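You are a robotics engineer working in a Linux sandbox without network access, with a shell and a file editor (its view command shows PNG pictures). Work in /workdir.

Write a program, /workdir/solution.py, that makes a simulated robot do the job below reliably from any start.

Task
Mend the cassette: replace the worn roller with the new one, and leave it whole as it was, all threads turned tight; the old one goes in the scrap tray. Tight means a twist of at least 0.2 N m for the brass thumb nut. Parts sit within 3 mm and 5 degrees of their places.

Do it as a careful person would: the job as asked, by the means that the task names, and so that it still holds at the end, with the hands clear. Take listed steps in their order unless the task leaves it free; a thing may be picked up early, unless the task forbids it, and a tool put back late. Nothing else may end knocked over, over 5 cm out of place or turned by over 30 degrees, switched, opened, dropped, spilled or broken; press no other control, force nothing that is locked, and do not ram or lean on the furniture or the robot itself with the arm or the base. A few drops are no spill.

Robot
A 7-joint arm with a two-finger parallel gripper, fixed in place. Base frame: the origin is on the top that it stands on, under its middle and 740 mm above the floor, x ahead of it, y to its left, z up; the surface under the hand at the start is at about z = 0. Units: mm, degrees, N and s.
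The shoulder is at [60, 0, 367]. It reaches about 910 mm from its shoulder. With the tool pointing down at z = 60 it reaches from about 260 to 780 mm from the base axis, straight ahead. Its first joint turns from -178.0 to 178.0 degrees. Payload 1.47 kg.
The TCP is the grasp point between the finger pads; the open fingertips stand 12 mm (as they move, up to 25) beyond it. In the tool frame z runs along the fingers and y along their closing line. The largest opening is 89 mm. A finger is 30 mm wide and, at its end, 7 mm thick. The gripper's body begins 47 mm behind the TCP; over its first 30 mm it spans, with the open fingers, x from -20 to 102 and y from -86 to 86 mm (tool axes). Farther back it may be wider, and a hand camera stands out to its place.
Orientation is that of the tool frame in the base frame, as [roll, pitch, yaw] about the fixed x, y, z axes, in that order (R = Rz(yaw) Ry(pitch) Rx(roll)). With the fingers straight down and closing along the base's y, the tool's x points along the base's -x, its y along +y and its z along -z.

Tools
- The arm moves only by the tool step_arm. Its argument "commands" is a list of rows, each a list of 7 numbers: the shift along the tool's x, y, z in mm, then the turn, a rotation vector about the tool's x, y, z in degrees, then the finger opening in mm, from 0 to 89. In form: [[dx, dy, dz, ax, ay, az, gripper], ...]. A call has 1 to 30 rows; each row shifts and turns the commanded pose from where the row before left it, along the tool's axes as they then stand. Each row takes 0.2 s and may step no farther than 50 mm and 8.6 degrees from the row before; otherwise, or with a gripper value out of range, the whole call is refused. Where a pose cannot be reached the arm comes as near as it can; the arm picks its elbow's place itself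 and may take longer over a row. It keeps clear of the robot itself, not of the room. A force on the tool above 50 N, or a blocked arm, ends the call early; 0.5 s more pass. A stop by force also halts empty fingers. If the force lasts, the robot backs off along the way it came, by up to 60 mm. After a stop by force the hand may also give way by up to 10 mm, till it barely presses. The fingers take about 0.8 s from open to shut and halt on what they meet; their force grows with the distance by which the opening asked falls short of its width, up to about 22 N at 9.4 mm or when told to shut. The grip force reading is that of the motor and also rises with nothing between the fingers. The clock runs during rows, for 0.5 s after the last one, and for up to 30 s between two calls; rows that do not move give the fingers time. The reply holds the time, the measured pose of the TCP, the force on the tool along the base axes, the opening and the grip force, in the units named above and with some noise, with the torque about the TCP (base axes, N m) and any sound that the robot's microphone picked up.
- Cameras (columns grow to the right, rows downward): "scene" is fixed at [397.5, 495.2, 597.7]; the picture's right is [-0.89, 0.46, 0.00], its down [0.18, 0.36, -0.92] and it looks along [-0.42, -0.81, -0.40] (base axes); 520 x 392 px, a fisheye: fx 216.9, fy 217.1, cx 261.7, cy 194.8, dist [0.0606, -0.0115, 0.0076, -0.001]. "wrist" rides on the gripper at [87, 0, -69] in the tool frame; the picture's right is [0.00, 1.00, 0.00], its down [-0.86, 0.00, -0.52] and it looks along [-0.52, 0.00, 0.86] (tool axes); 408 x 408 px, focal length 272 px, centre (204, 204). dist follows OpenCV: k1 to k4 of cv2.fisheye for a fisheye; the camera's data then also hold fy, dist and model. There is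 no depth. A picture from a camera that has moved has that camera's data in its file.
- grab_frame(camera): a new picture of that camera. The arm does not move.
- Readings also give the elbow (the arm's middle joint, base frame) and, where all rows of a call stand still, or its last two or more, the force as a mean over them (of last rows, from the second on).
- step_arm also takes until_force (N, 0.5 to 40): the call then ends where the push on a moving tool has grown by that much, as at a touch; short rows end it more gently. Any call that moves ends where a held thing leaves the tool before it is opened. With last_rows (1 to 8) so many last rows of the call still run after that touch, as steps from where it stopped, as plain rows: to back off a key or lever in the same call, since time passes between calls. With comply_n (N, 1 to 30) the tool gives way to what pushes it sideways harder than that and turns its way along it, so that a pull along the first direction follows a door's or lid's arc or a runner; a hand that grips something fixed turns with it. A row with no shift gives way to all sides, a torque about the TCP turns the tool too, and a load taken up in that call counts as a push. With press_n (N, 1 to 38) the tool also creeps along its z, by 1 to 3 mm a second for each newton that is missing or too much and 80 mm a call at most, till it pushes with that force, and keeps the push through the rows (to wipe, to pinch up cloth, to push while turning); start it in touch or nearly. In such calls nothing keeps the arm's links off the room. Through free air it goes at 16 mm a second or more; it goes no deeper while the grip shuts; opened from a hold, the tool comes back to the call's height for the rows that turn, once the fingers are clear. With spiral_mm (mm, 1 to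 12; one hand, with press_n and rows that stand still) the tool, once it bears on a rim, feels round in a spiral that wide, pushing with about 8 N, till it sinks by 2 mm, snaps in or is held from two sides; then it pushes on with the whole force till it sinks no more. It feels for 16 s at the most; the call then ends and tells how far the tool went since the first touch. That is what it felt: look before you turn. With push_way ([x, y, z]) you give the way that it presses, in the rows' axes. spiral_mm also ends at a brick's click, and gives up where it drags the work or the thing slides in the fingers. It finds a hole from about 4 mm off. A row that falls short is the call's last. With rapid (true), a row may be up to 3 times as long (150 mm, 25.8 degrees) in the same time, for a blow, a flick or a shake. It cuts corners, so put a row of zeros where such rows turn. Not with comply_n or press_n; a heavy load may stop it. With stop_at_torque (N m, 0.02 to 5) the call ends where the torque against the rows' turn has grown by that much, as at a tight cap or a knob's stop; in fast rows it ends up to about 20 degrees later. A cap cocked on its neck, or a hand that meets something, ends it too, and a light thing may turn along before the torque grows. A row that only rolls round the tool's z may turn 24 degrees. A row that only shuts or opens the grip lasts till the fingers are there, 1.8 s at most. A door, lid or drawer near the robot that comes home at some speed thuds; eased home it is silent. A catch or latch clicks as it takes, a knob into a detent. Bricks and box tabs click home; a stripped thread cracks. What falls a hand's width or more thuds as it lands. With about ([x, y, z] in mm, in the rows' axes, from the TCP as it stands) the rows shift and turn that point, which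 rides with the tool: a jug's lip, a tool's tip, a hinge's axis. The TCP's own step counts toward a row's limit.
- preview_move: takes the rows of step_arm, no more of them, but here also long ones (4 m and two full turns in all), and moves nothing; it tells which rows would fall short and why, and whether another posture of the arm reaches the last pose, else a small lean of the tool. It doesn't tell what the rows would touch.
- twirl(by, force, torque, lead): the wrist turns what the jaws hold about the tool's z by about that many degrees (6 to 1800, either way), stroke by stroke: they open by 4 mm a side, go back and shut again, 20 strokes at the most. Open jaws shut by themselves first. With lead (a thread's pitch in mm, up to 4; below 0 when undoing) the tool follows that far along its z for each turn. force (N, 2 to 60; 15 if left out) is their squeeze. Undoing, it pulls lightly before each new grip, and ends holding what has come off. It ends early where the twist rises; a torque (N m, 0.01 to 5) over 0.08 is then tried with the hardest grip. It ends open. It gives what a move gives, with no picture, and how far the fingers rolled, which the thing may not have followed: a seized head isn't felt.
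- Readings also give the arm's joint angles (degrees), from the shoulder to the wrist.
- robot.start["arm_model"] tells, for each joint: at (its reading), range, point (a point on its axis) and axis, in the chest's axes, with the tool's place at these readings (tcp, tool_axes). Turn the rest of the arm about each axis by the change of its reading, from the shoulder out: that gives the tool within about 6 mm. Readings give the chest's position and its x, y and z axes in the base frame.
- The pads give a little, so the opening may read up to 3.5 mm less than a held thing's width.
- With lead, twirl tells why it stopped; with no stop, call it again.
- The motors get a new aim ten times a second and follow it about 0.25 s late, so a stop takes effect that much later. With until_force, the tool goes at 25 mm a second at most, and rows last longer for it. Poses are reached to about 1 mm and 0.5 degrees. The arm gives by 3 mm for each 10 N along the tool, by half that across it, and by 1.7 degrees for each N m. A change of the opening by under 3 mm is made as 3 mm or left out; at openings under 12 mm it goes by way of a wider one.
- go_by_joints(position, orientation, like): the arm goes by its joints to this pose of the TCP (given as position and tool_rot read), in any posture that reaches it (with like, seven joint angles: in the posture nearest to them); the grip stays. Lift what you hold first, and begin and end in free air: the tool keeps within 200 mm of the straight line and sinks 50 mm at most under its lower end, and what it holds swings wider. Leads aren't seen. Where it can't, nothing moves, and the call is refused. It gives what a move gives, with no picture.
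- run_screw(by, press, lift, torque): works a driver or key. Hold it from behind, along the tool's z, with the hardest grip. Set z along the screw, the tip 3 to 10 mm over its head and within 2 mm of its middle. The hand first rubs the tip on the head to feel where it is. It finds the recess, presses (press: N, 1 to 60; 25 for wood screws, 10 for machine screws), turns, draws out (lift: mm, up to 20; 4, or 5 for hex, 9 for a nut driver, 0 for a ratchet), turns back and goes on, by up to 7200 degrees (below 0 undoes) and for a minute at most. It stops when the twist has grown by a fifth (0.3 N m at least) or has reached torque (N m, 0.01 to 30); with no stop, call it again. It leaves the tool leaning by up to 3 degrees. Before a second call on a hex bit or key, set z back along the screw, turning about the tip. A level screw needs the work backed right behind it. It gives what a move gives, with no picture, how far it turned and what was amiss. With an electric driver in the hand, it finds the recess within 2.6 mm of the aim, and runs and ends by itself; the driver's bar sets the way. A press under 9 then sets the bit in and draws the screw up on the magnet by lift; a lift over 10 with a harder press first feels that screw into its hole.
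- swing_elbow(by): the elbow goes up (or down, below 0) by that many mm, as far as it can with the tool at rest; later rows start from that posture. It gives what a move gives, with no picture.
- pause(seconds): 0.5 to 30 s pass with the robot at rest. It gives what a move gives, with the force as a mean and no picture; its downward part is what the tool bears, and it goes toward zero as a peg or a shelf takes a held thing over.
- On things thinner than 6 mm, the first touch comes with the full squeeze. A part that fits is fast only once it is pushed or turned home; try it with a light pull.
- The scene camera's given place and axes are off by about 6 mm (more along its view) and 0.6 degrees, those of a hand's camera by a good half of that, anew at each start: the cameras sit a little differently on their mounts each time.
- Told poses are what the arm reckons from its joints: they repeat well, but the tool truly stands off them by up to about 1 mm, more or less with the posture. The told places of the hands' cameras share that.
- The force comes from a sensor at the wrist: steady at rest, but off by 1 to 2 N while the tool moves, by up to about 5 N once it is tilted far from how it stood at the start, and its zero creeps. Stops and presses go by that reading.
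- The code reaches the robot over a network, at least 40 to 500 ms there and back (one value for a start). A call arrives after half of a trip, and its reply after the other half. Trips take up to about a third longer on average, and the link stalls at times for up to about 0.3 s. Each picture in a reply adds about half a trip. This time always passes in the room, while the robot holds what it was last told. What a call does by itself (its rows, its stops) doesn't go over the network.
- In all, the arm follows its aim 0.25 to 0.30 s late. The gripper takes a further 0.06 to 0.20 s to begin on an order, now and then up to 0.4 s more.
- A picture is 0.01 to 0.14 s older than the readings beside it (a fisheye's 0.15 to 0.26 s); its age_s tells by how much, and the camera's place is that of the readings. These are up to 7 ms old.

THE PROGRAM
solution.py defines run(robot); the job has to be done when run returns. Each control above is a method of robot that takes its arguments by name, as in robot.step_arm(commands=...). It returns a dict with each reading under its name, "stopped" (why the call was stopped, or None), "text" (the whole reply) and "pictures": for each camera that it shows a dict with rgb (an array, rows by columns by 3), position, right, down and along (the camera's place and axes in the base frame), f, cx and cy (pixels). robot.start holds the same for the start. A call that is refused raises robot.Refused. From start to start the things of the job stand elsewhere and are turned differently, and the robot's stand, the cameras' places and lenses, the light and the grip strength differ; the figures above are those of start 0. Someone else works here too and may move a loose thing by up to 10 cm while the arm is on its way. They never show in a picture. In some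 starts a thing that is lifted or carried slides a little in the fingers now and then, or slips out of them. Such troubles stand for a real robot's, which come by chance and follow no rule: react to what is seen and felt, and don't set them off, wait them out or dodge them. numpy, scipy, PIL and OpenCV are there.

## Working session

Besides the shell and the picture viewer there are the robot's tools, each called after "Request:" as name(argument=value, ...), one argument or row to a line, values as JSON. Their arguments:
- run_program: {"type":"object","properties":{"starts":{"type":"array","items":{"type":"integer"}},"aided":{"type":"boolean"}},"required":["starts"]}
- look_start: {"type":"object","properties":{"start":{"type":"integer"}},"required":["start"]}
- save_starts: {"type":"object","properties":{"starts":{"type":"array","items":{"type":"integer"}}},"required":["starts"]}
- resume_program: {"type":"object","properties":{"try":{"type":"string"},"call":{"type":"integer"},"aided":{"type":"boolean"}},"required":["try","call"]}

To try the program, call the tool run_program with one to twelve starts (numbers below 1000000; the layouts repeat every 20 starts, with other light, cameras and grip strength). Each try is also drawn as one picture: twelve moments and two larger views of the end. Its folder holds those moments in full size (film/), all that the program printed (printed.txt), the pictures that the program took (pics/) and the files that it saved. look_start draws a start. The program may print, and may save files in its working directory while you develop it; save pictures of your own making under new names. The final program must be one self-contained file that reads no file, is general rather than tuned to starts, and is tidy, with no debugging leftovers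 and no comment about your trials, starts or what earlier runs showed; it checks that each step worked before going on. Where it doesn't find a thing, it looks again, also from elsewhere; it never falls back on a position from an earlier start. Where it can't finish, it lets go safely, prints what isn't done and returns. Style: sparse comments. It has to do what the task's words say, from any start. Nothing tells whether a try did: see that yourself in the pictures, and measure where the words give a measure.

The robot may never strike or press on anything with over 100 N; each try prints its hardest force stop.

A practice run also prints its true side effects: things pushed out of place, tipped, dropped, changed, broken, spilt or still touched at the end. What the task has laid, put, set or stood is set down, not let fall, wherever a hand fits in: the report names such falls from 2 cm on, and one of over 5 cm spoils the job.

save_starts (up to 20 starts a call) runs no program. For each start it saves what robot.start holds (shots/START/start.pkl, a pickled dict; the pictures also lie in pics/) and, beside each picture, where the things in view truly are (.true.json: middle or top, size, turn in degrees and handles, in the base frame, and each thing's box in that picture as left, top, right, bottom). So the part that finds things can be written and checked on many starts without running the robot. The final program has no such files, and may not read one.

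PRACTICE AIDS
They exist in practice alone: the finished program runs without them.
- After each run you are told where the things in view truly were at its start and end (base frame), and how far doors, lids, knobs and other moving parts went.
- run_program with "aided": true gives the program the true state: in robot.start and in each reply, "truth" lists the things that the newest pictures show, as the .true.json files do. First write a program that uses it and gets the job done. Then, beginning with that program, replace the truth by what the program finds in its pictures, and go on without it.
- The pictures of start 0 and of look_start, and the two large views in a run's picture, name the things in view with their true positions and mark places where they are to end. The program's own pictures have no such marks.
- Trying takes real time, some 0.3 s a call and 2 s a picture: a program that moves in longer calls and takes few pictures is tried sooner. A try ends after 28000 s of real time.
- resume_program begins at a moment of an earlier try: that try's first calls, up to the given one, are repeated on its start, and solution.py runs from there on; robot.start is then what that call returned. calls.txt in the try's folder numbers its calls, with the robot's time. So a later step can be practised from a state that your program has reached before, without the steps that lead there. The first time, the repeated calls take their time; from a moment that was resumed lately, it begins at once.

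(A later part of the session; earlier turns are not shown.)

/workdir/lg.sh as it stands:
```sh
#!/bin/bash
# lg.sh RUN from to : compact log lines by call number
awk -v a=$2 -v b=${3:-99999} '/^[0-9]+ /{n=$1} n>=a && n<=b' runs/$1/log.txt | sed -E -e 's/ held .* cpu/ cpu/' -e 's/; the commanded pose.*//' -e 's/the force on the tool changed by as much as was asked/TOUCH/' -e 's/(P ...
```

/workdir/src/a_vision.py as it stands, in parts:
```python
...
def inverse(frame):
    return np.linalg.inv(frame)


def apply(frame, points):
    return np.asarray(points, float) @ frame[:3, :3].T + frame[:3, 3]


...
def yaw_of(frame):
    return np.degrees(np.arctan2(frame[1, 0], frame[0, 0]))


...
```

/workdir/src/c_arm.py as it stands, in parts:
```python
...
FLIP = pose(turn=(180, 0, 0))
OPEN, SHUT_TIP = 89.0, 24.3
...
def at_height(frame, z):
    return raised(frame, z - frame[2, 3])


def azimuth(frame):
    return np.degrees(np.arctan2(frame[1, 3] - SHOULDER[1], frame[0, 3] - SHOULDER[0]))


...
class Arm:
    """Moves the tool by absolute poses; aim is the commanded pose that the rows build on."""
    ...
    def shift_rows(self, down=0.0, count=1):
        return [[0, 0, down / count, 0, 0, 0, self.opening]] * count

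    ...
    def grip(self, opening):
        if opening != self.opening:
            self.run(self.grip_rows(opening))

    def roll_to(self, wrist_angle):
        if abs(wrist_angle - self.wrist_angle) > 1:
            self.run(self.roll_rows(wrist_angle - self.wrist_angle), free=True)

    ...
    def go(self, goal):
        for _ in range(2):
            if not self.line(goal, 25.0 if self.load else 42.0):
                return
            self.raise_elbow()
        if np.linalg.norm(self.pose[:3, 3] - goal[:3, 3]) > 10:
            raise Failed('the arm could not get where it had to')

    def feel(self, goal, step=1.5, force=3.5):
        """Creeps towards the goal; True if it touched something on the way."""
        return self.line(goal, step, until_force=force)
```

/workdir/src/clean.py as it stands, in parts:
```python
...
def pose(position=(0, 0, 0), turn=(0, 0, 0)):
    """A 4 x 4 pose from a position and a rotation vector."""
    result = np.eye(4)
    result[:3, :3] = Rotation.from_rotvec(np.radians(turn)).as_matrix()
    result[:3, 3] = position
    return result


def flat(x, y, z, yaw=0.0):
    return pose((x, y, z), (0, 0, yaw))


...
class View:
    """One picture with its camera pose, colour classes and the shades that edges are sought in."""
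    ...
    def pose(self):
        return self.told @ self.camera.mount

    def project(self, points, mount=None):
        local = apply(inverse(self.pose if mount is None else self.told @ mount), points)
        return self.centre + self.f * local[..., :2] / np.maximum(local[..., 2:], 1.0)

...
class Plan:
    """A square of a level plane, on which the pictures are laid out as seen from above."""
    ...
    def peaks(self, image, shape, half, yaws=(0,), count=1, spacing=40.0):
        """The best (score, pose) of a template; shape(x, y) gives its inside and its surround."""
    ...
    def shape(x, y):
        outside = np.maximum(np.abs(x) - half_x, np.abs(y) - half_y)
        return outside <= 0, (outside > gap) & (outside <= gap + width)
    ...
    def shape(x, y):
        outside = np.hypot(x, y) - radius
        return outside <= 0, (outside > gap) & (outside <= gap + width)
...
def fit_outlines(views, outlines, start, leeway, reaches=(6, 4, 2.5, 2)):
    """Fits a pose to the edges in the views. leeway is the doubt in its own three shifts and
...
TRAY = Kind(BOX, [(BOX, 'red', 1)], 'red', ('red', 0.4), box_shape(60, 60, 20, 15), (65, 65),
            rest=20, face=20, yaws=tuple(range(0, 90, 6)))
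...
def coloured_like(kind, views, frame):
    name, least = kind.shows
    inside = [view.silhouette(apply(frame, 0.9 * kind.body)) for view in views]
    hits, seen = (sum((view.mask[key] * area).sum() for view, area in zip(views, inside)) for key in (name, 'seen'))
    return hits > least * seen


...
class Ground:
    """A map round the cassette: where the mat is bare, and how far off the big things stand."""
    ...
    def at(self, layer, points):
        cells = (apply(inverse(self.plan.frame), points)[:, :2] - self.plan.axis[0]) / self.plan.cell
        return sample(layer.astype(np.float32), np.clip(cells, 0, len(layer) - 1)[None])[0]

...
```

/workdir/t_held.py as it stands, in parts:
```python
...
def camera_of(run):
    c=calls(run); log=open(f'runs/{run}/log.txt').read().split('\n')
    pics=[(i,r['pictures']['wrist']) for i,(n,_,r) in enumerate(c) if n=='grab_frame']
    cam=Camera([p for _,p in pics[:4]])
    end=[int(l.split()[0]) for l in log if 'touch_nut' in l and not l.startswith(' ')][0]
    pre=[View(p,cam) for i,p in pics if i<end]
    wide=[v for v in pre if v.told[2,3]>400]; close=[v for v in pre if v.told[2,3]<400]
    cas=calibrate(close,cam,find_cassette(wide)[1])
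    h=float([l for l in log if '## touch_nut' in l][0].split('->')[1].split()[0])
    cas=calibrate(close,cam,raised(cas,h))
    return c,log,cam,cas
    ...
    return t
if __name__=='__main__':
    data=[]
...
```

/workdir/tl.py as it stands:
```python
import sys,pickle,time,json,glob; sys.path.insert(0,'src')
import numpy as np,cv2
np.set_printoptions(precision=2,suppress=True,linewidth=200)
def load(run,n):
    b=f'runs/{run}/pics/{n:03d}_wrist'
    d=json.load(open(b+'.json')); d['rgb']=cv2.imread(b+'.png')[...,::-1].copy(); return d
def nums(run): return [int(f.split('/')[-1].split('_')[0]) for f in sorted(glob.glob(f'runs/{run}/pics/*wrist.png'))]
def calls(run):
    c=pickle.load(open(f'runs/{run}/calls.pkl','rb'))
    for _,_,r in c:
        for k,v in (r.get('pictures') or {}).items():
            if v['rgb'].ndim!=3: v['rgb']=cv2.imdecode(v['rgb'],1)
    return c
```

```bash
cd /workdir; grep -n "tray\|Tray" runs/016_start2/log.txt | grep '##' | cut -c1-160; echo; W=200 ./lg.sh 016_start10 120 175
```

```text
41:  ## spot (tray) -> <[638.5 412.7  20.6] y45.2> held None cpu 0.2
162:  ## spot (tray) -> <[635.1 408.7  20.6] y45.0> held (0.79,22.80,0.10,0.00) cpu 0.1
163:  ## tray_is_filled () -> False held (0.79,22.80,0.10,0.00) cpu 0.1
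190:  ## spot (tray) -> None held (-1.10,18.87,1.82,0.00) cpu 0.0
201:  ## spot (tray) -> None held (-1.10,18.87,1.82,0.00) cpu 0.0
202:  ## sight (tray) -> None held (-1.10,18.87,1.82,0.00) cpu 0.0
214:  ## spot (tray) -> None held (-1.10,18.87,1.82,0.00) cpu 0.1
215:  ## spot (tray) -> None held (-1.10,18.87,1.82,0.00) cpu 0.0
216:  ## sight (tray) -> None held (-1.10,18.87,1.82,0.00) cpu 0.0
227:  ## spot (tray) -> None held (-1.10,18.87,1.82,0.00) cpu 0.1
228:  ## spot (tray) -> None held (-1.10,18.87,1.82,0.00) cpu 0.1
229:  ## sight (tray) -> None held (-1.10,18.87,1.82,0.00) cpu 0.1
240:  ## spot (tray) -> None held (-1.10,18.87,1.82,0.00) cpu 0.1
241:  ## spot (tray) -> None held (-1.10,18.87,1.82,0.00) cpu 0.0
242:  ## sight (tray) -> None held (-1.10,18.87,1.82,0.00) cpu 0.0
253:  ## spot (tray) -> <[639.5 413.4  20.6] y45.2> held (-1.10,18.87,1.82,0.00) cpu 0.1
254:  ## search (tray) -> <[639.5 413.4  20.6] y45.2> held (-1.10,18.87,1.82,0.00) cpu 0.8
258:  ## spot (tray) -> None held (-1.10,18.87,1.82,0.00) cpu 0.0
269:  ## spot (tray) -> None held (-1.10,18.87,1.82,0.00) cpu 0.1
270:  ## sight (tray) -> None held (-1.10,18.87,1.82,0.00) cpu 0.1
282:  ## spot (tray) -> None held (-1.10,18.87,1.82,0.00) cpu 0.1
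283:  ## spot (tray) -> None held (-1.10,18.87,1.82,0.00) cpu 0.0
284:  ## sight (tray) -> None held (-1.10,18.87,1.82,0.00) cpu 0.0
295:  ## spot (tray) -> None held (-1.10,18.87,1.82,0.00) cpu 0.1
296:  ## spot (tray) -> None held (-1.10,18.87,1.82,0.00) cpu 0.1
297:  ## sight (tray) -> None held (-1.10,18.87,1.82,0.00) cpu 0.1
308:  ## spot (tray) -> None held (-1.10,18.87,1.82,0.00) cpu 0.1
309:  ## spot (tray) -> None held (-1.10,18.87,1.82,0.00) cpu 0.0
310:  ## sight (tray) -> None held (-1.10,18.87,1.82,0.00) cpu 0.0
321:  ## spot (tray) -> <[638.9 413.3  20.6] y45.4> held (-1.10,18.87,1.82,0.00) cpu 0.1
322:  ## search (tray) -> <[638.9 413.3  20.6] y45.4> held (-1.10,18.87,1.82,0.00) cpu 0.8
326:  ## spot (tray) -> None held (-1.10,18.87,1.82,0.00) cpu 0.1
336:  ## spot (tray) -> None held (-1.10,18.87,1.82,0.00) cpu 0.0
337:  ## sight (tray) -> None held (-1.10,18.87,1.82,0.00) cpu 0.0
349:  ## spot (tray) -> None held (-1.10,18.87,1.82,0.00) cpu 0.1
350:  ## spot (tray) -> None held (-1.10,18.87,1.82,0.00) cpu 0.0
351:  ## sight (tray) -> None held (-1.10,18.87,1.82,0.00) cpu 0.0
362:  ## spot (tray) -> None held (-1.10,18.87,1.82,0.00) cpu 0.1
363:  ## spot (tray) -> None held (-1.10,18.87,1.82,0.00) cpu 0.0
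364:  ## sight (tray) -> None held (-1.10,18.87,1.82,0.00) cpu 0.0
375:  ## spot (tray) -> None held (-1.10,18.87,1.82,0.00) cpu 0.1
376:  ## spot (tray) -> None held (-1.10,18.87,1.82,0.00) cpu 0.0
377:  ## sight (tray) -> None held (-1.10,18.87,1.82,0.00) cpu 0.0
388:  ## spot (tray) -> <[639.3 413.3  20.6] y45.1> held (-1.10,18.87,1.82,0.00) cpu 0.1
389:  ## search (tray) -> <[639.3 413.3  20.6] y45.1> held (-1.10,18.87,1.82,0.00) cpu 0.7
390:  ## tray_is_filled () RAISED Failed('the tray was not found')

120 t268 _arun2<grip<let_go<lower<park 1 [361.1, 160.8, 28.2] [179.9, 0.2, -0.1] F [0.6, 0.16, 0.19] M 0.0 w 28.8 0.0 j [35, 24, -3, 151, 19, 4, 13] 
121 t270 _arun2<go<rise<let_go<lower<park 3 [361.7, 160.7, 123.0] [180.0, 0.1, -0.2] F [0.8, 0.0, 0.3] M 0.0 w 28.8 0.0 j [47, 2, -19, 155, 2, 22, 26] 
  ## lower (keeper bar) -> True cpu 0.0
  ## attempt (keeper bar) -> True cpu 0.4
122 t271 _arun2<grip<close_on<take_from_seat 1 [361.8, 160.8, 122.6] [180.0, 0.2, -0.2] F [0.71, -0.08, 0.11] M 0.0 w 28.8 0.1 j [47, 2, -19, 155, 2, 22, 26] 
123 t272 _arun2<go<travel<close_on<take_from_seat 5 [361.1, 363.1, 122.3] [179.9, 0.2, -0.2] F [0.8, 0.0, -0.1] M -0.01 w 28.8 0.1 j [58, 21, -8, 127, 5, 31, 46] 
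124 t274 _arun2<feel<close_on<take_from_seat 7 [361.2, 362.3, 89.7] [180.0, 0.2, -0.2] F [0.7, 0.0, 0.0] M 0.0 w 28.8 0.1 j [57, 25, -6, 127, 7, 26, 45] 
125 t277 _arun2<feel<close_on<take_from_seat 7 [361.7, 361.9, 77.5] [180.0, 0.2, -0.2] F [0.7, 0.0, 0.6] M -0.01 w 28.8 0.1 j [57, 27, -6, 127, 7, 25, 44] 
126 t278 _arun2<grip<close_on<take_from_seat 1 [361.6, 361.8, 77.4] [180.0, 0.2, -0.1] F [0.64, 0.06, 0.57] M -0.02 w 18.0 24.5 j [57, 27, -6, 127, 7, 25, 44] 
  ## close_on (keeper bar) -> True cpu 0.0
127 t280 _arun2<feel<lift<take_from_seat 9 [361.0, 362.0, 101.4] [180.0, 0.2, -0.2] F [0.5, 0.2, -1.3] M -0.01 w 18.0 25.0 j [57, 23, -7, 128, 6, 28, 45] 
128 t281 _arun2<go<rise<lift<take_from_seat 1 [360.8, 361.9, 109.9] [180.0, 0.2, -0.1] F [0.6, -0.3, -1.6] M -0.01 w 18.0 25.1 j [58, 22, -7, 128, 6, 29, 45] 
  ## lift (keeper bar) -> True cpu 0.0
129 PIC measure_held<park
  ## measure_held (keeper bar) -> False cpu 0.3
130 t284 _arun2<go<travel<park 7 [361.2, 209.9, 110.5] [180.0, 0.1, -0.2] F [0.8, -0.3, -1.6] M -0.02 w 18.0 24.5 j [47, 8, -11, 150, 5, 21, 31] 
131 t287 _arun2<feel<lower<park 14 [361.8, 210.1, 43.1] [180.0, 0.2, -0.2] F [0.9, 0.1, -0.9] M 0.0 w 18.0 25.0 j [44, 23, -6, 147, 16, 9, 22] 
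132 t291 _arun2<feel<lower<park 17 [361.6, 209.8, 27.1] [180.0, 0.2, -0.1] F [0.7, -0.5, 0.4] M 0.0 w 18.0 25.1 j [42, 26, -4, 146, 17, 7, 21] stopped in row 13: TOUCH
133 t292 _arun2<grip<let_go<lower<park 1 [361.6, 209.8, 27.1] [180.0, 0.2, -0.2] F [0.97, 0.12, 0.1] M -0.01 w 28.8 0.1 j [42, 26, -4, 146, 17, 7, 21] 
134 t293 _arun2<go<rise<let_go<lower<park 3 [361.2, 209.8, 122.1] [180.0, 0.2, -0.2] F [0.9, -0.2, 0.0] M -0.02 w 28.8 0.0 j [51, 6, -15, 150, 4, 23, 31] 
  ## lower (keeper bar) -> True cpu 0.0
  ## attempt (keeper bar) -> True cpu 0.4
135 t295 _arun2<grip<look_from<find<tray_is_filled<scrap 1 [361.3, 209.8, 122.2] [180.0, 0.2, -0.2] F [0.82, 0.01, 0.06] M -0.02 w 88.8 0.0 j [51, 6, -15, 150, 4, 23, 31] 
136 t296 _arun2<go<travel<look_from<find<tray_is_filled<scrap 3 [361.8, 209.6, 221.4] [-179.9, 0.1, -0.1] F [0.7, 0.3, -0.1] M -0.01 w 88.8 0.1 j [50, -10, -15, 146, -3, 43, 37] 
137 t299 _arun2<go<travel<look_from<find<tray_is_filled<scrap 8 [60.6, 310.8, 219.9] [-180.0, -0.1, -0.2] F [1.1, -0.4, 0.2] M -0.01 w 88.8 0.1 j [74, -22, 15, 157, 8, 44, 83] 
138 PIC look_from<find<tray_is_filled<scrap
  ## spot (tray) -> <[ 58.9 310.9  20.6] y0.0> cpu 0.1
  ## tray_is_filled () -> False cpu 0.1
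139 t302 _arun2<grip<close_on<take_from_seat<scrap 1 [60.1, 310.9, 219.9] [-180.0, -0.1, -0.2] F [0.91, -0.26, 0.01] M -0.01 w 66.0 0.3 j [75, -22, 15, 157, 8, 44, 83] 
140 t305 _arun2<go<travel<close_on<take_from_seat<scrap 12 [420.9, 330.2, 220.0] [180.0, 0.0, 90.0] F [0.5, 0.0, 0.1] M 0.0 w 66.0 0.0 j [55, 11, -13, 121, 3, 47, -50] 
141 t306 _arun2<go<travel<close_on<take_from_seat<scrap 3 [420.3, 330.9, 122.5] [179.8, 0.0, 89.9] F [0.8, -0.4, 0.2] M 0.0 w 66.0 0.1 j [56, 23, -13, 124, 9, 32, -54] 
142 t309 _arun2<feel<close_on<take_from_seat<scrap 11 [420.6, 330.4, 72.1] [179.8, 0.0, 89.9] F [0.7, -0.1, -0.1] M 0.0 w 66.0 0.0 j [53, 31, -10, 123, 12, 26, -55] 
143 t311 _arun2<feel<close_on<take_from_seat<scrap 7 [420.7, 330.4, 60.1] [179.8, 0.0, 89.9] F [0.6, 0.2, 0.1] M -0.01 w 66.0 0.1 j [53, 32, -9, 123, 12, 24, -56] 
144 t313 _arun2<grip<close_on<take_from_seat<scrap 1 [420.7, 330.3, 60.2] [179.8, -0.1, 89.9] F [0.66, -0.16, 0.32] M -0.02 w 53.5 24.5 j [53, 32, -9, 123, 12, 24, -56] 
  ## close_on (worn roller) -> True cpu 0.0
145 t315 _arun2<feel<lift<take_from_seat<scrap 5 [420.9, 330.1, 73.8] [179.8, -0.1, 89.9] F [0.6, 0.0, -1.1] M -0.03 w 53.5 25.3 j [53, 30, -10, 123, 11, 26, -55] 
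146 t316 _arun2<go<rise<lift<take_from_seat<scrap 2 [419.9, 330.5, 104.2] [179.8, -0.1, 89.9] F [0.8, -0.1, -1.2] M -0.01 w 53.5 24.5 j [56, 26, -13, 124, 11, 30, -55] 
  ## lift (worn roller) -> True cpu 0.0
147 PIC measure_held<lay_in_tray<scrap
  ## measure_held (worn roller) -> True cpu 0.0
148 t317 _arun2<go<travel<lay_in_tray<scrap 1 [419.9, 330.3, 106.4] [179.8, 0.0, 89.9] F [0.7, 0.0, -1.5] M -0.01 w 53.5 24.9 j [56, 25, -13, 124, 11, 30, -55] 
149 t318 _arun2<go<travel<lay_in_tray<scrap 4 [419.9, 235.5, 106.9] [179.8, -0.1, 89.9] F [0.9, -0.4, -1.1] M 0.0 w 53.5 24.5 j [49, 18, -14, 137, 10, 25, -64] 
150 t322 _arun2<go<travel<lay_in_tray<scrap 15 [124.1, 253.9, 114.8] [178.5, -3.7, 90.8] F [-0.1, 9.6, 1.7] M -0.06 w 61.2 22.1 j [74, -9, 1, 174, -1, 11, -13] stopped in row 15: the force on the tool
151 t324 _arun2<go<travel<lay_in_tray<scrap 3 [77.8, 258.2, 117.0] [178.5, -3.5, 91.3] F [28.1, 32.5, 3.9] M 1.19 w 54.5 20.3 j [79, -11, 8, 174, 1, 13, -4] 
  ## attempt (worn roller) RAISED Failed('the arm could not get where it had to')
  ## free_place (worn roller) -> <[-74.2 316.1  27.6] y-0.1> cpu 0.0
152 PIC measure_held<park<withdraw
  ## measure_held (worn roller) -> False cpu 0.2
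153 t327 _arun2<go<travel<park<withdraw 7 [-78.7, 296.7, 104.0] [-178.9, 5.3, 88.5] F [0.7, 0.0, -0.8] M -0.02 w 47.5 23.4 j [91, 6, 21, 154, 2, 23, 22] 
154 t328 _arun2<go<travel<park<withdraw 2 [-74.8, 318.7, 117.3] [-179.9, 1.5, 89.8] F [0.7, -0.1, -1.0] M -0.01 w 47.5 23.6 j [91, 5, 20, 153, -2, 23, 24] 
155 t329 _arun2<go<travel<park<withdraw 1 [-74.0, 317.6, 107.6] [-179.9, 1.1, 89.9] F [0.9, -0.1, -1.2] M -0.01 w 47.5 23.2 j [91, 6, 19, 154, -5, 20, 26] 
156 t332 _arun2<feel<lower<park<withdraw 10 [-73.9, 317.6, 61.3] [-179.8, 1.0, 89.9] F [0.6, -0.1, -1.0] M -0.01 w 47.5 23.5 j [99, 17, 10, 152, -13, 11, 32] 
157 t333 _arun2<feel<lower<park<withdraw 17 [-73.7, 318.6, 57.8] [-179.8, 1.1, 89.8] F [1.5, 0.2, 0.3] M 0.0 w 47.5 22.7 j [99, 18, 10, 152, -13, 11, 32] stopped in row 4: TOUCH
158 t334 _arun2<go<rise<lower<park<withdraw 2 [-73.5, 319.0, 107.0] [-179.9, 1.1, 89.8] F [0.8, -0.1, -0.8] M -0.02 w 47.5 22.8 j [93, 7, 17, 153, -4, 20, 25] 
  ## lower (worn roller) -> False cpu 0.0
  ## free_place (worn roller) -> <[-74.1 401.1  27.6] y-0.1> cpu 0.0
159 PIC measure_held<park<withdraw
  ## measure_held (worn roller) -> False cpu 0.2
160 t336 _arun2<go<travel<park<withdraw 4 [-74.0, 403.6, 106.9] [-179.9, 1.0, 89.8] F [0.8, -0.4, -1.3] M -0.01 w 47.5 22.5 j [92, 17, 15, 137, -9, 26, 25] 
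161 t339 _arun2<feel<lower<park<withdraw 10 [-73.5, 403.4, 61.5] [-179.9, 1.0, 89.8] F [0.6, 0.0, -1.2] M -0.01 w 47.5 22.9 j [94, 25, 11, 136, -13, 19, 28] 
162 t340 _arun2<feel<lower<park<withdraw 17 [-74.2, 403.8, 57.8] [-179.8, 1.1, 89.8] F [0.5, 0.1, 0.1] M -0.01 w 47.2 22.4 j [94, 26, 11, 136, -14, 19, 28] stopped in row 5: TOUCH
  ## lower (worn roller) RAISED Dropped()
163 t342 _arun2<feel<withdraw 15 [-74.2, 403.0, 57.4] [-179.9, 1.1, 89.8] F [0.7, 0.2, -1.1] M 0.0 w 46.8 22.0 j [94, 26, 11, 136, -14, 19, 28] stopped in row 2: TOUCH
164 t343 _arun2<grip<withdraw 1 [-74.4, 403.2, 57.7] [-179.8, 1.1, 89.8] F [0.61, 0.25, -0.04] M -0.04 w 57.5 0.4 j [94, 26, 11, 136, -14, 19, 28] 
165 t344 _arun2<withdraw 6 [-74.6, 402.7, 200.9] [-179.9, 1.0, 89.8] F [0.7, -0.2, -0.2] M -0.02 w 57.5 0.0 j [88, 3, 20, 135, -1, 42, 19] 
```

```bash
cd /workdir; ls runs/016_start10/film; python3 - <<'E'
import cv2,glob,numpy as np
fs=sorted(glob.glob('runs/016_start10/film/*'))
ims=[cv2.imread(f) for f in fs]
print([i.shape for i in ims])
a=cv2.resize(ims[-1],None,fx=1100/ims[-1].shape[1],fy=1100/ims[-1].shape[1]); b=cv2.resize(ims[-2],None,fx=1100/ims[-2].shape[1],fy=1100/ims[-2].shape[1])
cv2.imwrite('tmp/m.png',np.vstack([a,b]))
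E
```

```text
00_0s.png
01_17s.png
02_35s.png
03_54s.png
04_79s.png
05_107s.png
06_142s.png
07_177s.png
08_208s.png
09_253s.png
10_296s.png
11_345s.png
[(400, 640, 3), (400, 640, 3), (400, 640, 3), (400, 640, 3), (400, 640, 3), (400, 640, 3), (400, 640, 3), (400, 640, 3), (400, 640, 3), (400, 640, 3), (400, 640, 3), (400, 640, 3)]
```

View /workdir/tmp/m.png

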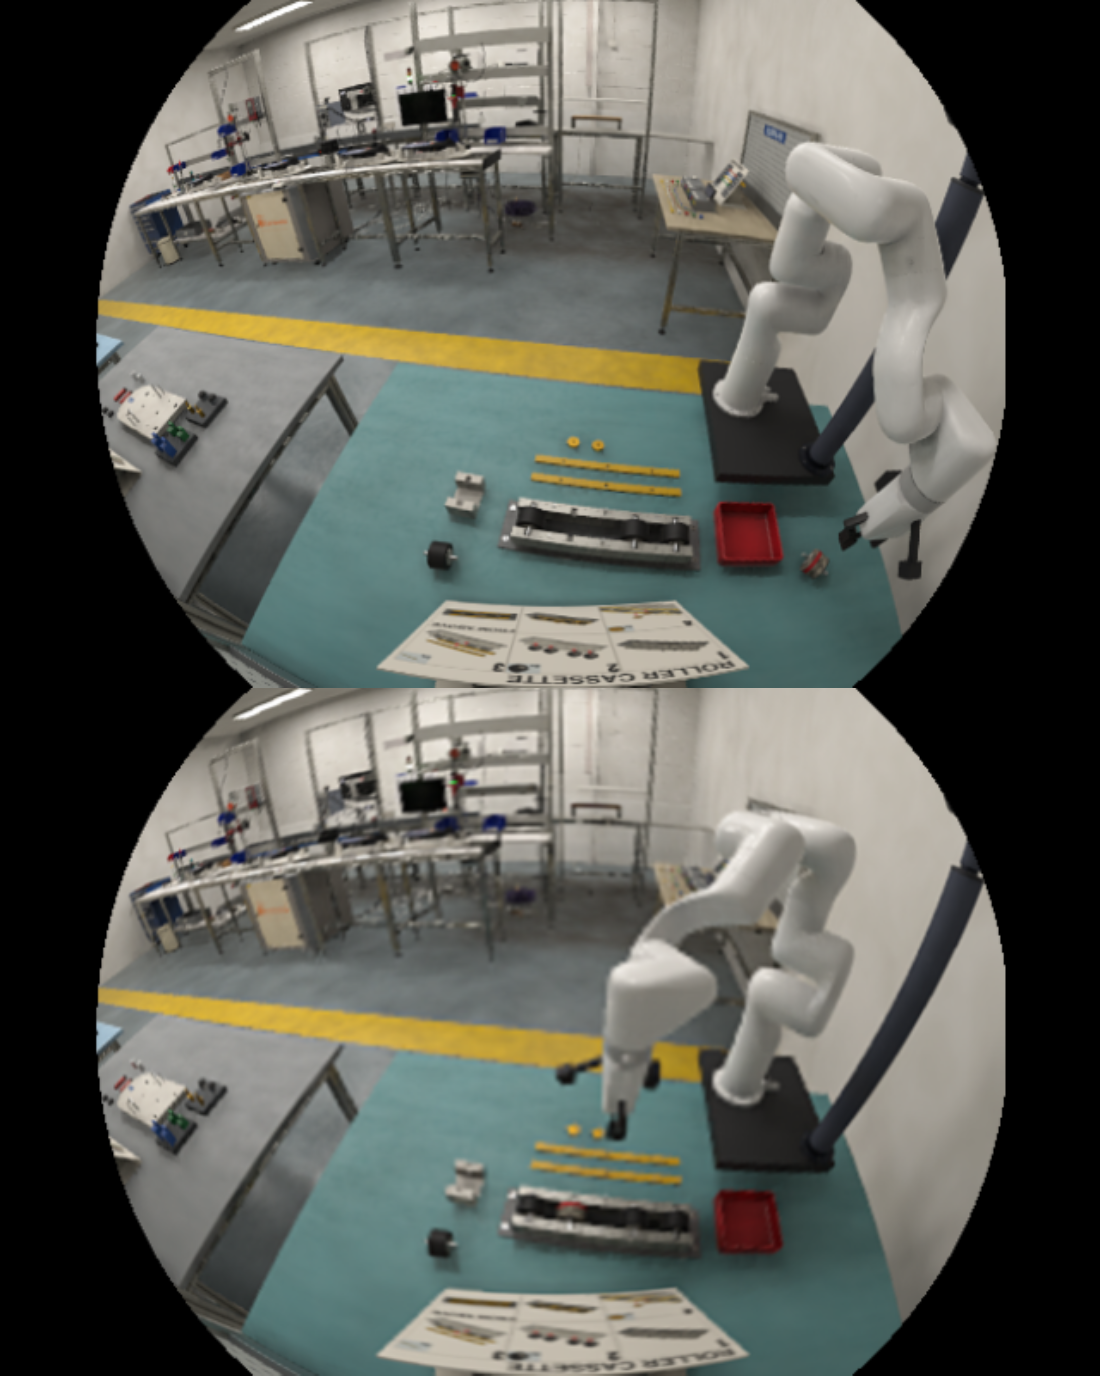

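```bash
cd /workdir; cat > t_ground.py <<'E'
from t_held import *
def setup(run):
    c,log,cam,cas=camera_of(run)
    end=[int(l.split()[0]) for l in log if 'touch_nut' in l and not l.startswith(' ')][0]
    pre=[View(r['pictures']['wrist'],cam) for i,(n,_,r) in enumerate(c) if n=='grab_frame' and i<end]
    return c,log,cam,cas,[v for v in pre if v.told[2,3]>400],[v for v in pre if v.told[2,3]<400]
if __name__=='__main__':
    ims=[]
    for run in sys.argv[1:]:
        c,log,cam,cas,wide,close=setup(run)
        g=Ground(wide,cas)
        P=Plan(flat(300,200,0),650,2.5)
        pts=P.points.reshape(-1,3)
        room=np.concatenate([g.at(g.room,pts[k:k+30000]) for k in range(0,len(pts),30000)]).reshape(P.x.shape)
        bare=np.concatenate([g.at(g.bare,pts[k:k+30000]) for k in range(0,len(pts),30000)]).reshape(P.x.shape)
        im=np.dstack([bare*120,bare*160+(np.abs(room-50)<2)*90,(room<0)*200]).astype(np.uint8)
        for x in range(-300,901,100):
            for y in range(-400,801,100): cv2.circle(im,(int((x-300+650)/2.5),int((y-200+650)/2.5)),3 if x==0 and y==0 else 1,(255,255,255),-1)
        im=im[::-1].copy(); cv2.putText(im,run,(5,15),0,.5,(0,255,255)); ims.append(im)
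    while len(ims)%2: ims.append(ims[0]*0)
    cv2.imwrite('tmp/m.png',np.vstack([np.hstack(ims[i:i+2]) for i in range(0,len(ims),2)]))
E
python3 t_ground.py 016_start10 016_start2 016_start5 014_start0
python3 - <<'E'
from t_ground import *
c,log,cam,cas,wide,close=setup('016_start2')
i=[k for k,l in enumerate(log) if '## spot (tray) -> None' in l][0]
n=int(log[i-1].split()[0]); print(n)
p=c[n][2]['pictures']['wrist']; v=View(p,cam)
near=flat(635,409,cas[2,3]); kind=TRAY; span=110
plan = Plan(flat(*near[:2, 3], near[2, 3] + kind.rest + kind.face), 150 + span, 2.5)
share = plan.share([v], kind.colour)[0]
pk=plan.peaks(share, kind.shape, span, kind.yaws, count=2, spacing=80); print([(s,g[:3,3]) for s,g in pk])
fr,met=fit_outlines([v],kind.outlines,pk[0][1]@flat(0,0,-20),(8,8,.05,0,0,12),(8,6,4,2.5,2)); print(fr[:3,3],met,coloured_like(kind,[v],fr))
cv2.imwrite('tmp/m2.png',np.hstack([cv2.resize(p['rgb'][...,::-1],None,fx=1.5,fy=1.5),cv2.resize(np.dstack([v.mask['red']]*3)*255,None,fx=1.5,fy=1.5)]))
E
```

```text
155
[(np.float64(0.8359833359718323), array([637.5, 409. ,  40.6])), (np.float64(0.22952786087989807), array([587.5, 471.5,  40.6]))]
[636.36 409.66  20.59] [0.96] True[ WARN:0@1.905] global loadsave.cpp:1063 imwrite_ Unsupported depth image for selected encoder is fallbacked to CV_8U.
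```

View /workdir/tmp/m.png

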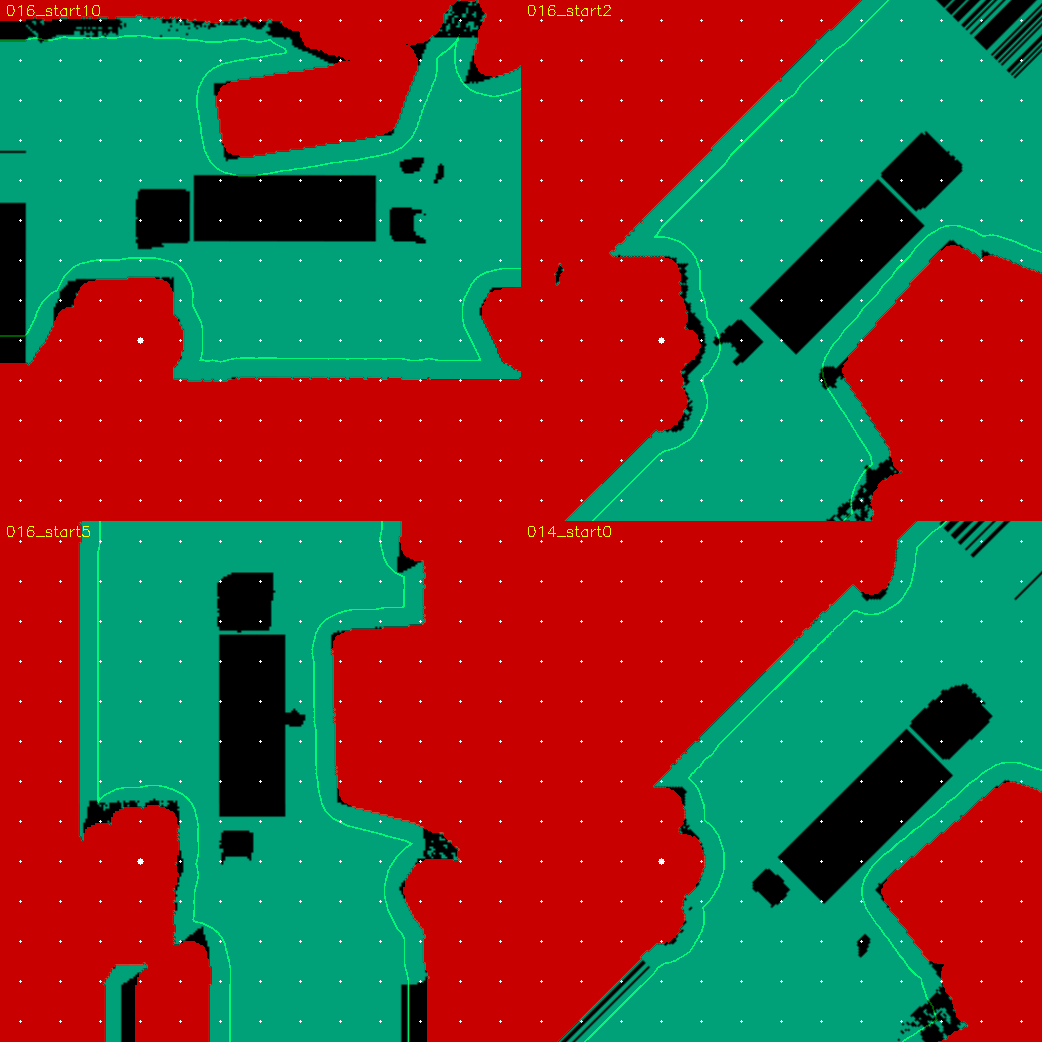

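View /workdir/tmp/m2.png

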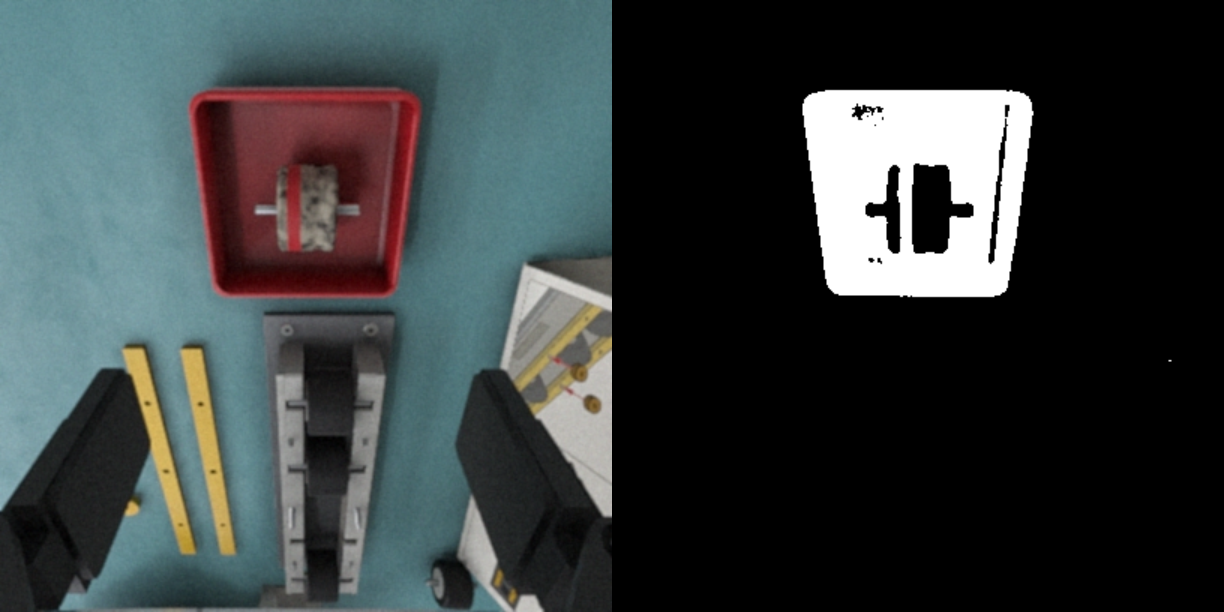

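```bash
cd /workdir; python3 - <<'E'
from t_ground import *
c,log,cam,cas,wide,close=setup('016_start10')
idx=[i for i,(n,_,r) in enumerate(c) if n=='grab_frame']
print(idx)
ims=[]
for i in idx[:8]+[138]:
    p=c[i][2]['pictures']['wrist']; v=View(p,cam); im=(255*(p['rgb'][...,::-1]/255)**.6).astype(np.uint8).copy()
    cv2.putText(im,str(i),(5,15),0,.5,(0,255,255))
    for q,col in (((124,254,92),(0,0,255)),((60,0,100),(255,0,0))):
        cv2.circle(im,tuple(v.project(np.array(q,float)).astype(int).clip(-999,999).tolist()),3,col,-1)
    ims.append(im)
cv2.imwrite('tmp/m.png',np.vstack([np.hstack(ims[i:i+3]) for i in (0,3,6)]))
print(c[150][2]['text']); print(c[151][2]['text'])
E
```

```text
[3, 5, 7, 9, 12, 14, 16, 18, 22, 24, 26, 28, 31, 33, 68, 102, 116, 129, 138, 147, 152, 159]
time: 321.9
position: [124.1, 253.9, 114.8]
tool_rot: [178.5, -3.7, 90.8]
wrist_force: [-0.1, 9.6, 1.7]
moment: [0.09, 0.13, -0.06]
width: 61.2
grip_force: 22.1
joint angles: [74.6, -9.8, 1.2, 174.2, -1.1, 11.6, -13.7]
elbow: [59.1, 2.0, 665.3]
joints allow a turn about the tool's z of: [40.0, -20.0]
chest position: [-0.1, -0.1, 367.0]
chest axes: [[1.0, 0.0002, 0.0], [-0.0002, 1.0, 0.0], [0.0, 0.0, 1.0]]
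stops so far: 1, the hardest at 65 N
stopped in row 15: the force on the tool passed its limit at 65 N (the readings are from after the stop); the commanded pose is now the measured one
time: 323.8
position: [77.8, 258.2, 117.0]
tool_rot: [178.5, -3.5, 91.3]
wrist_force: [28.1, 32.5, 3.9]
moment: [0.61, -0.48, 1.19]
width: 54.5
grip_force: 20.3
joint angles: [79.6, -11.1, 8.2, 174.4, 1.3, 13.0, -4.8]
elbow: [52.0, -4.0, 665.0]
out of reach, approached as far as the arm can: row 3 (row 3: the arm would meet the robot's body; short by 13.0 mm and 1.0 degrees)
joints allow a turn about the tool's z of: [0.0, 0.0]
chest position: [-0.0, -0.1, 367.0]
chest axes: [[1.0, 0.0, 0.0], [0.0, 1.0, 0.0], [0.0, 0.0, 1.0]]
stops so far: 1, the hardest at 65 N
```

View /workdir/tmp/m.png

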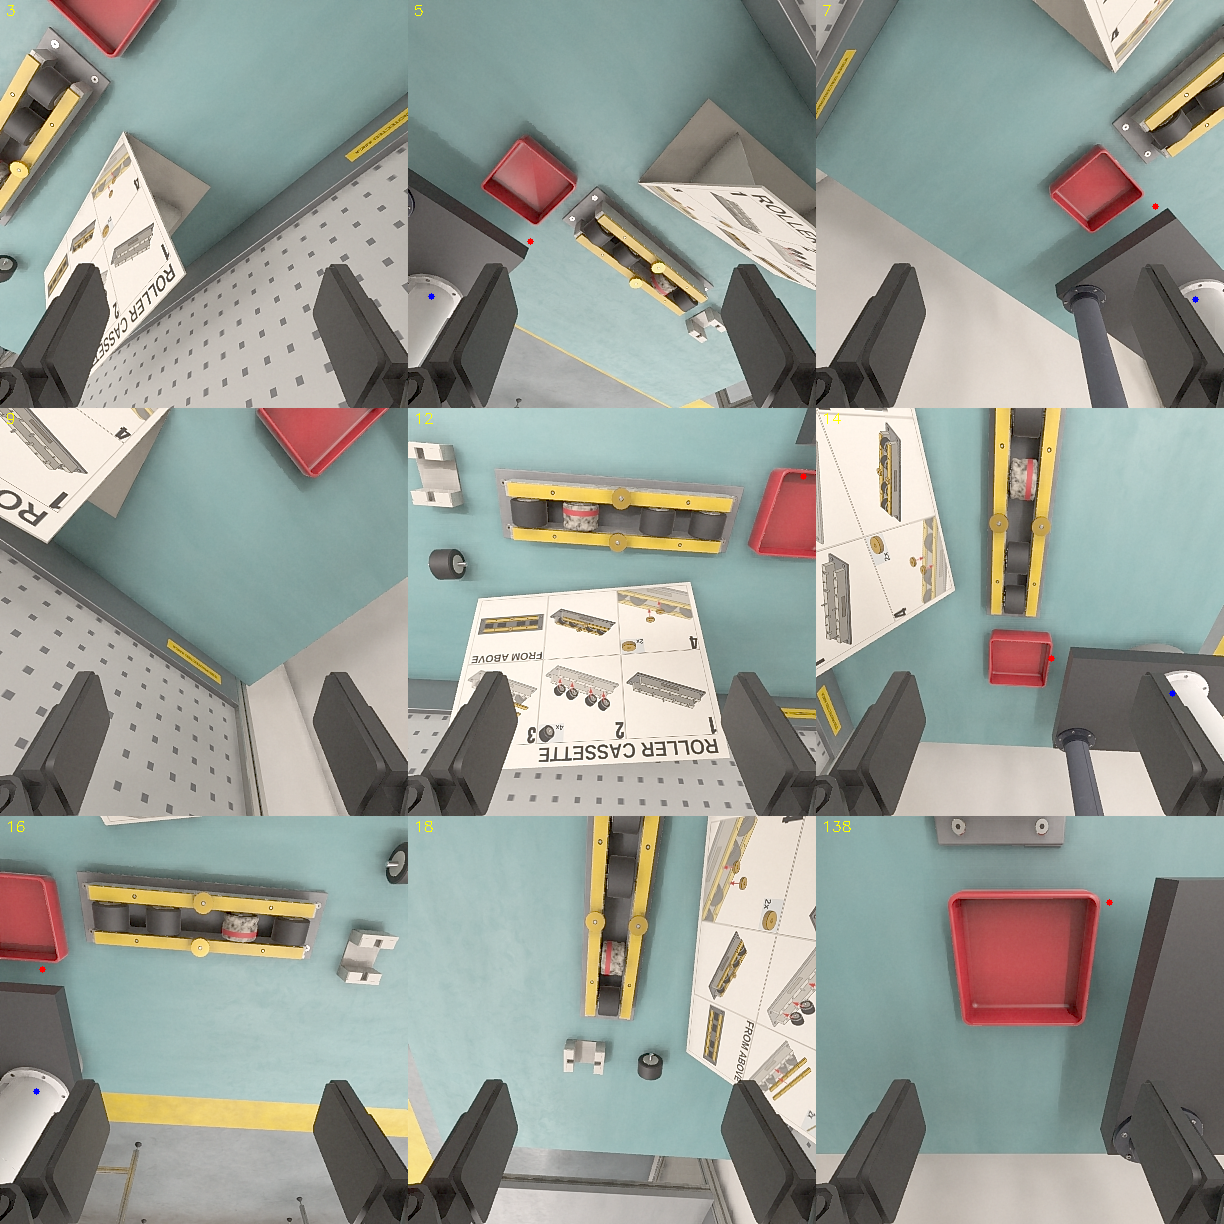

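```bash
cd /workdir; python3 - <<'E'
from t_ground import *
c,log,cam,cas,wide,close=setup('016_start10')
def ray(i,px):
    v=View(c[i][2]['pictures']['wrist'],cam); d=np.array([*(np.array(px)-v.centre)/v.f,1]); return v.pose[:3,3], v.pose[:3,:3]@d
def tri(obs):
    A=np.zeros((3,3));b=np.zeros(3)
    for i,px in obs:
        o,d=ray(i,px); d/=np.linalg.norm(d); M=np.eye(3)-np.outer(d,d); A+=M;b+=M@o
    return np.linalg.solve(A,b)
print('top',tri([(138,(365,63)),(7,(357,222)),(14,(264,239)),(5,(117,261))]))
print('bot',tri([(138,(340,62)),(7,(352,209)),(14,(255,240)),(5,(122,248))]))
print('far',tri([(138,(300,322)),(7,(246,297)),(14,(241,337))]))
print('mast',tri([(7,(265,295)),(14,(262,330))]))
E
python3 - <<'E'
import cv2,numpy as np
ims=[cv2.imread(f'/workdir/shots/{s}/pics/000_scene.png') if False else None for s in (0,)]
import glob
fs=sorted(glob.glob('/workdir/shots/1[01]*/pics/*scene.png') or glob.glob('/workdir/pics/*scene.png')); print(len(fs), fs[:2])
ims=[cv2.imread(f)[40:340,60:460] for f in fs[:12]]
cv2.imwrite('/workdir/tmp/m.png',np.vstack([np.hstack(ims[i:i+3]) for i in (0,3,6,9)]))
E
```

```text
top [139.57 200.99  82.4 ]
bot [137.76 217.6   71.13]
far [-129.74  205.28   94.07]
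mast [-110.95  161.77   85.32]
22 ['/workdir/shots/10/pics/000_scene.png', '/workdir/shots/100/pics/000_scene.png']
```

```bash
cd /workdir; cat > src/x_exp2.py <<'E'

def run(robot):
    np.set_printoptions(precision=1, suppress=True, linewidth=200)
    f = open('log.txt', 'w')
    def P(*a): print(*a, file=f, flush=True)
    if 'position' not in robot.start:
        robot.start.update(robot.step_arm(commands=[[0, 0, 0, 0, 0, 0, 89]]))
    arm = Arm(robot)
    cas = flat(360.69, 329.61, 0.7, -0.12)
    def tool(u, v, z, yaw=0): return cas @ flat(u, v, z, yaw) @ FLIP
    def truth():
        return [(t['name'], t['centre'], t['yaw'], t['tilt']) for t in robot.grab_frame(camera='wrist')['truth'] if t['name'].startswith('keeper')]
    arm.go(tool(0, -130, 200)); P(truth())
    for opening in (0, 30, 39, 66):
        arm.grip(opening)
        out = []
        for z in (80, 70, 60, 50, 42, 35):
            v0 = -(75 + opening / 2)
            arm.go(tool(0, v0, z))
            t = arm.feel(tool(0, -30, z), 2, 3)
            p = apply(inverse(cas), arm.pose[:3, 3])
            out.append((round(p[2], 1), round(-p[1], 1)))
            arm.go(tool(0, v0, z))
        arm.go(tool(0, v0, 100))
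        P('PROFILE', opening, out)
    # drag
    arm.grip(0)
    arm.go(tool(0, -82, 100, -90))
    t = arm.feel(tool(0, -82, 20, -90), 2, 3); P('touch', t, arm.pose[:3, 3], arm.force)
    step = inverse(arm.aim)[:3, :3] @ (-cas[:3, 1] * 4)
    arm.run([[*step, 0, 0, 0, 0]] * 6, press_n=5); P(arm.reading['text'])
    arm.go(at_height(arm.aim, 200)); P(truth())
    # posture
    arm.grip(OPEN)
    arm.go(flat(280, 340, 170, 0) @ FLIP)
    for k in range(3):
        for a in (135, 45, -45, -135):
            arm.roll_to(a); P('roll', a, arm.reading['joint angles'], arm.reading['elbow'])
        j = arm.reading['joint angles']; before = arm.reading
        like = [azimuth(arm.aim), j[1], 0, j[3], 0, j[5], j[6]]
        try:
            arm.reading = robot.go_by_joints(position=before['position'], orientation=before['tool_rot'], like=like)
            P('JOINTS', like, arm.reading['time'] - before['time'], arm.reading['text'].replace('\n', ' | '))
        except robot.Refused as e:
            P('refused', e)
        arm.run(arm.shift_rows(0, 2)); P('after', arm.pose[:3, 3], arm.aim[:3, 3], arm.reading['joint angles'])
        arm.go(flat(280 + 100 * k, 340, 170, yaw_of(arm.aim)) @ FLIP)
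E
cat src/a_vision.py src/b_parts.py src/c_arm.py src/x_exp2.py > solution.py
```

```text
(no output)
```

Request:
resume_program(
  try="016_start6",
  call=140,
  aided=true,
)

```text
start 6: the program ran to its end; ended at 480 s after 112 calls; force stops 0; side effects: none; picture: runs/017_start6/film.png
truly, at the start (base frame, mm): roller middle [220.0, 330.0, 44.0], turned 0.0 degrees; roller middle [300.0, 330.0, 44.0], turned 0.0 degrees; roller middle [546.0, 444.0, 27.0], turned -134.0 degrees; roller middle [500.0, 330.0, 44.0], turned 0.0 degrees; keeper bar middle [360.0, 298.0, 54.0], turned 0.0 degrees; keeper bar middle [360.0, 362.0, 54.0], turned 0.0 degrees; brass thumb nut middle [360.0, 298.0, 64.0], turned 0.0 degrees; brass thumb nut middle [360.0, 362.0, 64.0], turned 0.0 degrees; worn roller middle [420.0, 330.0, 44.0], turned 0.0 degrees; scrap tray top [60.0, 310.0, 4.0], turned 0.0 degrees; scrap tray middle [60.0, 310.0, 20.0], turned 0.0 degrees; leaflet middle [240.0, 555.0, 133.0], turned 17.0 degrees
truly, at the end (base frame, mm): roller middle [220.0, 330.0, 44.0], turned 0.0 degrees; roller middle [300.0, 330.0, 44.0], turned 0.0 degrees; roller middle [546.0, 444.0, 27.0], turned -134.0 degrees; roller middle [500.0, 330.0, 44.0], turned 0.0 degrees; keeper bar middle [360.0, 160.0, 4.0], turned 0.0 degrees; keeper bar middle [361.0, 227.0, 4.0], turned 1.0 degrees; brass thumb nut middle [386.0, 105.0, 6.0], turned -25.0 degrees; brass thumb nut middle [446.0, 104.0, 6.0], turned -102.0 degrees; worn roller middle [420.0, 330.0, 44.0], turned 0.0 degrees; scrap tray top [60.0, 310.0, 4.0], turned 0.0 degrees; roller stand middle [650.0, 290.0, 20.0], turned 0.0 degrees; leaflet middle [240.0, 555.0, 133.0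], turned 17.0 degrees; scrap tray middle [60.0, 310.0, 20.0], turned 0.0 degrees
```

```bash
cd /workdir; cut -c1-560 runs/017_start6/log.txt | sed 's/np.float64//g'
```

```text
[]
PROFILE 0 [((79.6), (47.8)), ((69.7), (48.2)), ((59.7), (54.9)), ((49.9), (54.9)), ((41.7), (58.9)), ((36.0), (75.6))]
PROFILE 30 [((79.6), (63.7)), ((69.5), (63.2)), ((59.4), (70.6)), ((49.6), (71.0)), ((41.9), (74.9)), ((35.3), (85.0))]
PROFILE 39 [((79.5), (68.0)), ((69.9), (67.9)), ((59.6), (75.2)), ((49.7), (75.4)), ((43.0), (77.7)), ((35.7), (86.7))]
PROFILE 66 [((80.0), (80.8)), ((69.6), (81.4)), ((59.4), (88.8)), ((49.7), (88.8)), ((42.3), (88.8)), ((35.1), (93.1))]
touch True [361.3 248.   32.4] [-0.2 -0.4  0.4]
time: 442.4
position: [361.5, 225.0, 32.3]
tool_rot: [-179.8, 0.2, -90.0]
wrist_force: [0.0, 1.4, 4.2]
moment: [0.03, -0.04, 0.01]
width: 0.0
grip_force: 22.0
joint angles: [48.0, 26.5, -7.0, 145.4, 21.6, 8.6, 110.2]
elbow: [182.9, 127.0, 606.0]
joints allow a turn about the tool's z of: [100.0, -350.0]
chest position: [0.1, 0.1, 366.9]
chest axes: [[1.0, 0.0, 0.0001], [0.0, 1.0, 0.0], [-0.0001, 0.0, 1.0]]
[('keeper bar', [360.0, 160.0, 4.0], 0.0, 0), ('keeper bar', [361.0, 227.0, 4.0], 1.0, 180)]
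roll 135 [69.9, 4.1, -12.7, 141.8, 1.5, 34.2, 135.4] [95.9, 64.1, 656.2]
roll 45 [63.3, 3.9, -6.1, 141.8, 0.6, 34.3, 45.1] [96.9, 62.0, 656.0]
roll -45 [57.0, 3.8, 0.0, 142.0, -0.1, 34.0, -44.3] [99.1, 60.2, 656.0]
roll -135 [50.9, 3.9, 6.1, 141.9, -0.4, 34.1, -135.1] [101.0, 59.1, 656.1]
JOINTS [(57.0974691883177), 3.9, 0, 141.9, 0, 34.1, -135.1] 0.9000000000000341 time: 456.1 | position: [280.5, 340.3, 169.6] | tool_rot: [179.8, 0.0, -167.4] | wrist_force: [-0.1, -0.2, 0.0] | moment: [0.03, -0.01, 0.01] | width: 88.8 | grip_force: 0.1 | joint angles: [50.9, 3.9, 6.1, 142.0, -0.4, 34.0, -135.3] | elbow: [101.0, 59.1, 656.1] | chest position: [0.1, 0.1, 366.9] | chest axes: [[1.0, 0.0, 0.0], [0.0, 1.0, 0.0], [0.0, 0.0, 1.0]]
after [280.5 340.3 169.6] [280.2 340.4 169.8] [50.9, 3.9, 6.1, 142.0, -0.4, 34.0, -135.3]
roll 135 [57.2, 3.7, 0.0, 142.2, 0.1, 34.0, 135.4] [99.1, 59.9, 656.0]
roll 45 [51.6, 3.9, 5.4, 141.7, -0.3, 34.4, 44.6] [101.0, 60.2, 656.0]
roll -45 [46.2, 3.8, 10.8, 142.0, -0.8, 34.1, -44.7] [102.1, 57.9, 656.0]
roll -135 [40.7, 4.0, 16.2, 141.9, -1.7, 34.1, -134.6] [104.0, 57.1, 656.0]
JOINTS [(57.09060495290545), 4.0, 0, 141.9, 0, 34.1, -134.6] 1.1000000000000227 time: 466.6 | position: [280.3, 341.0, 170.3] | tool_rot: [179.8, -0.2, -167.1] | wrist_force: [-0.4, -0.2, 0.1] | moment: [0.04, -0.06, 0.01] | width: 88.8 | grip_force: 0.0 | joint angles: [54.6, 3.9, 2.4, 141.7, 0.2, 34.4, -136.1] | elbow: [100.1, 59.8, 655.8] | chest position: [0.1, 0.1, 366.9] | chest axes: [[1.0, 0.0, 0.0], [0.0, 1.0, 0.0], [0.0, 0.0, 1.0]]
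after [280.4 340.9 170.1] [280.1 340.1 169.8] [54.5, 3.9, 2.5, 141.7, 0.2, 34.3, -136.0]
roll 135 [87.5, 18.1, -41.1, 128.0, 18.9, 39.5, 121.9] [100.1, 127.0, 632.9]
roll 45 [73.3, 15.4, -26.7, 128.2, 11.0, 38.5, 50.4] [118.0, 111.1, 637.0]
roll -45 [59.9, 13.9, -13.2, 128.8, 5.3, 37.5, -41.1] [130.2, 98.1, 639.0]
roll -135 [49.8, 13.6, -3.0, 128.5, 1.2, 37.7, -131.8] [140.0, 90.0, 639.1]
JOINTS [(46.776693498570346), 13.6, 0, 128.5, 0, 37.7, -131.8] 0.8999999999999773 time: 477.4 | position: [380.8, 341.2, 169.9] | tool_rot: [179.9, 0.1, 178.0] | wrist_force: [-0.5, -0.2, -0.1] | moment: [0.03, -0.07, 0.01] | width: 88.8 | grip_force: 0.0 | joint angles: [49.8, 13.7, -3.0, 128.5, 1.2, 37.7, -132.1] | elbow: [140.0, 90.0, 639.1] | chest position: [0.1, 0.1, 366.9] | chest axes: [[1.0, 0.0, 0.0], [0.0, 1.0, 0.0], [0.0, 0.0, 1.0]]
after [380.7 341.2 169.9] [380.4 340.9 169.9] [49.8, 13.7, -3.0, 128.5, 1.2, 37.7, -132.1]
```

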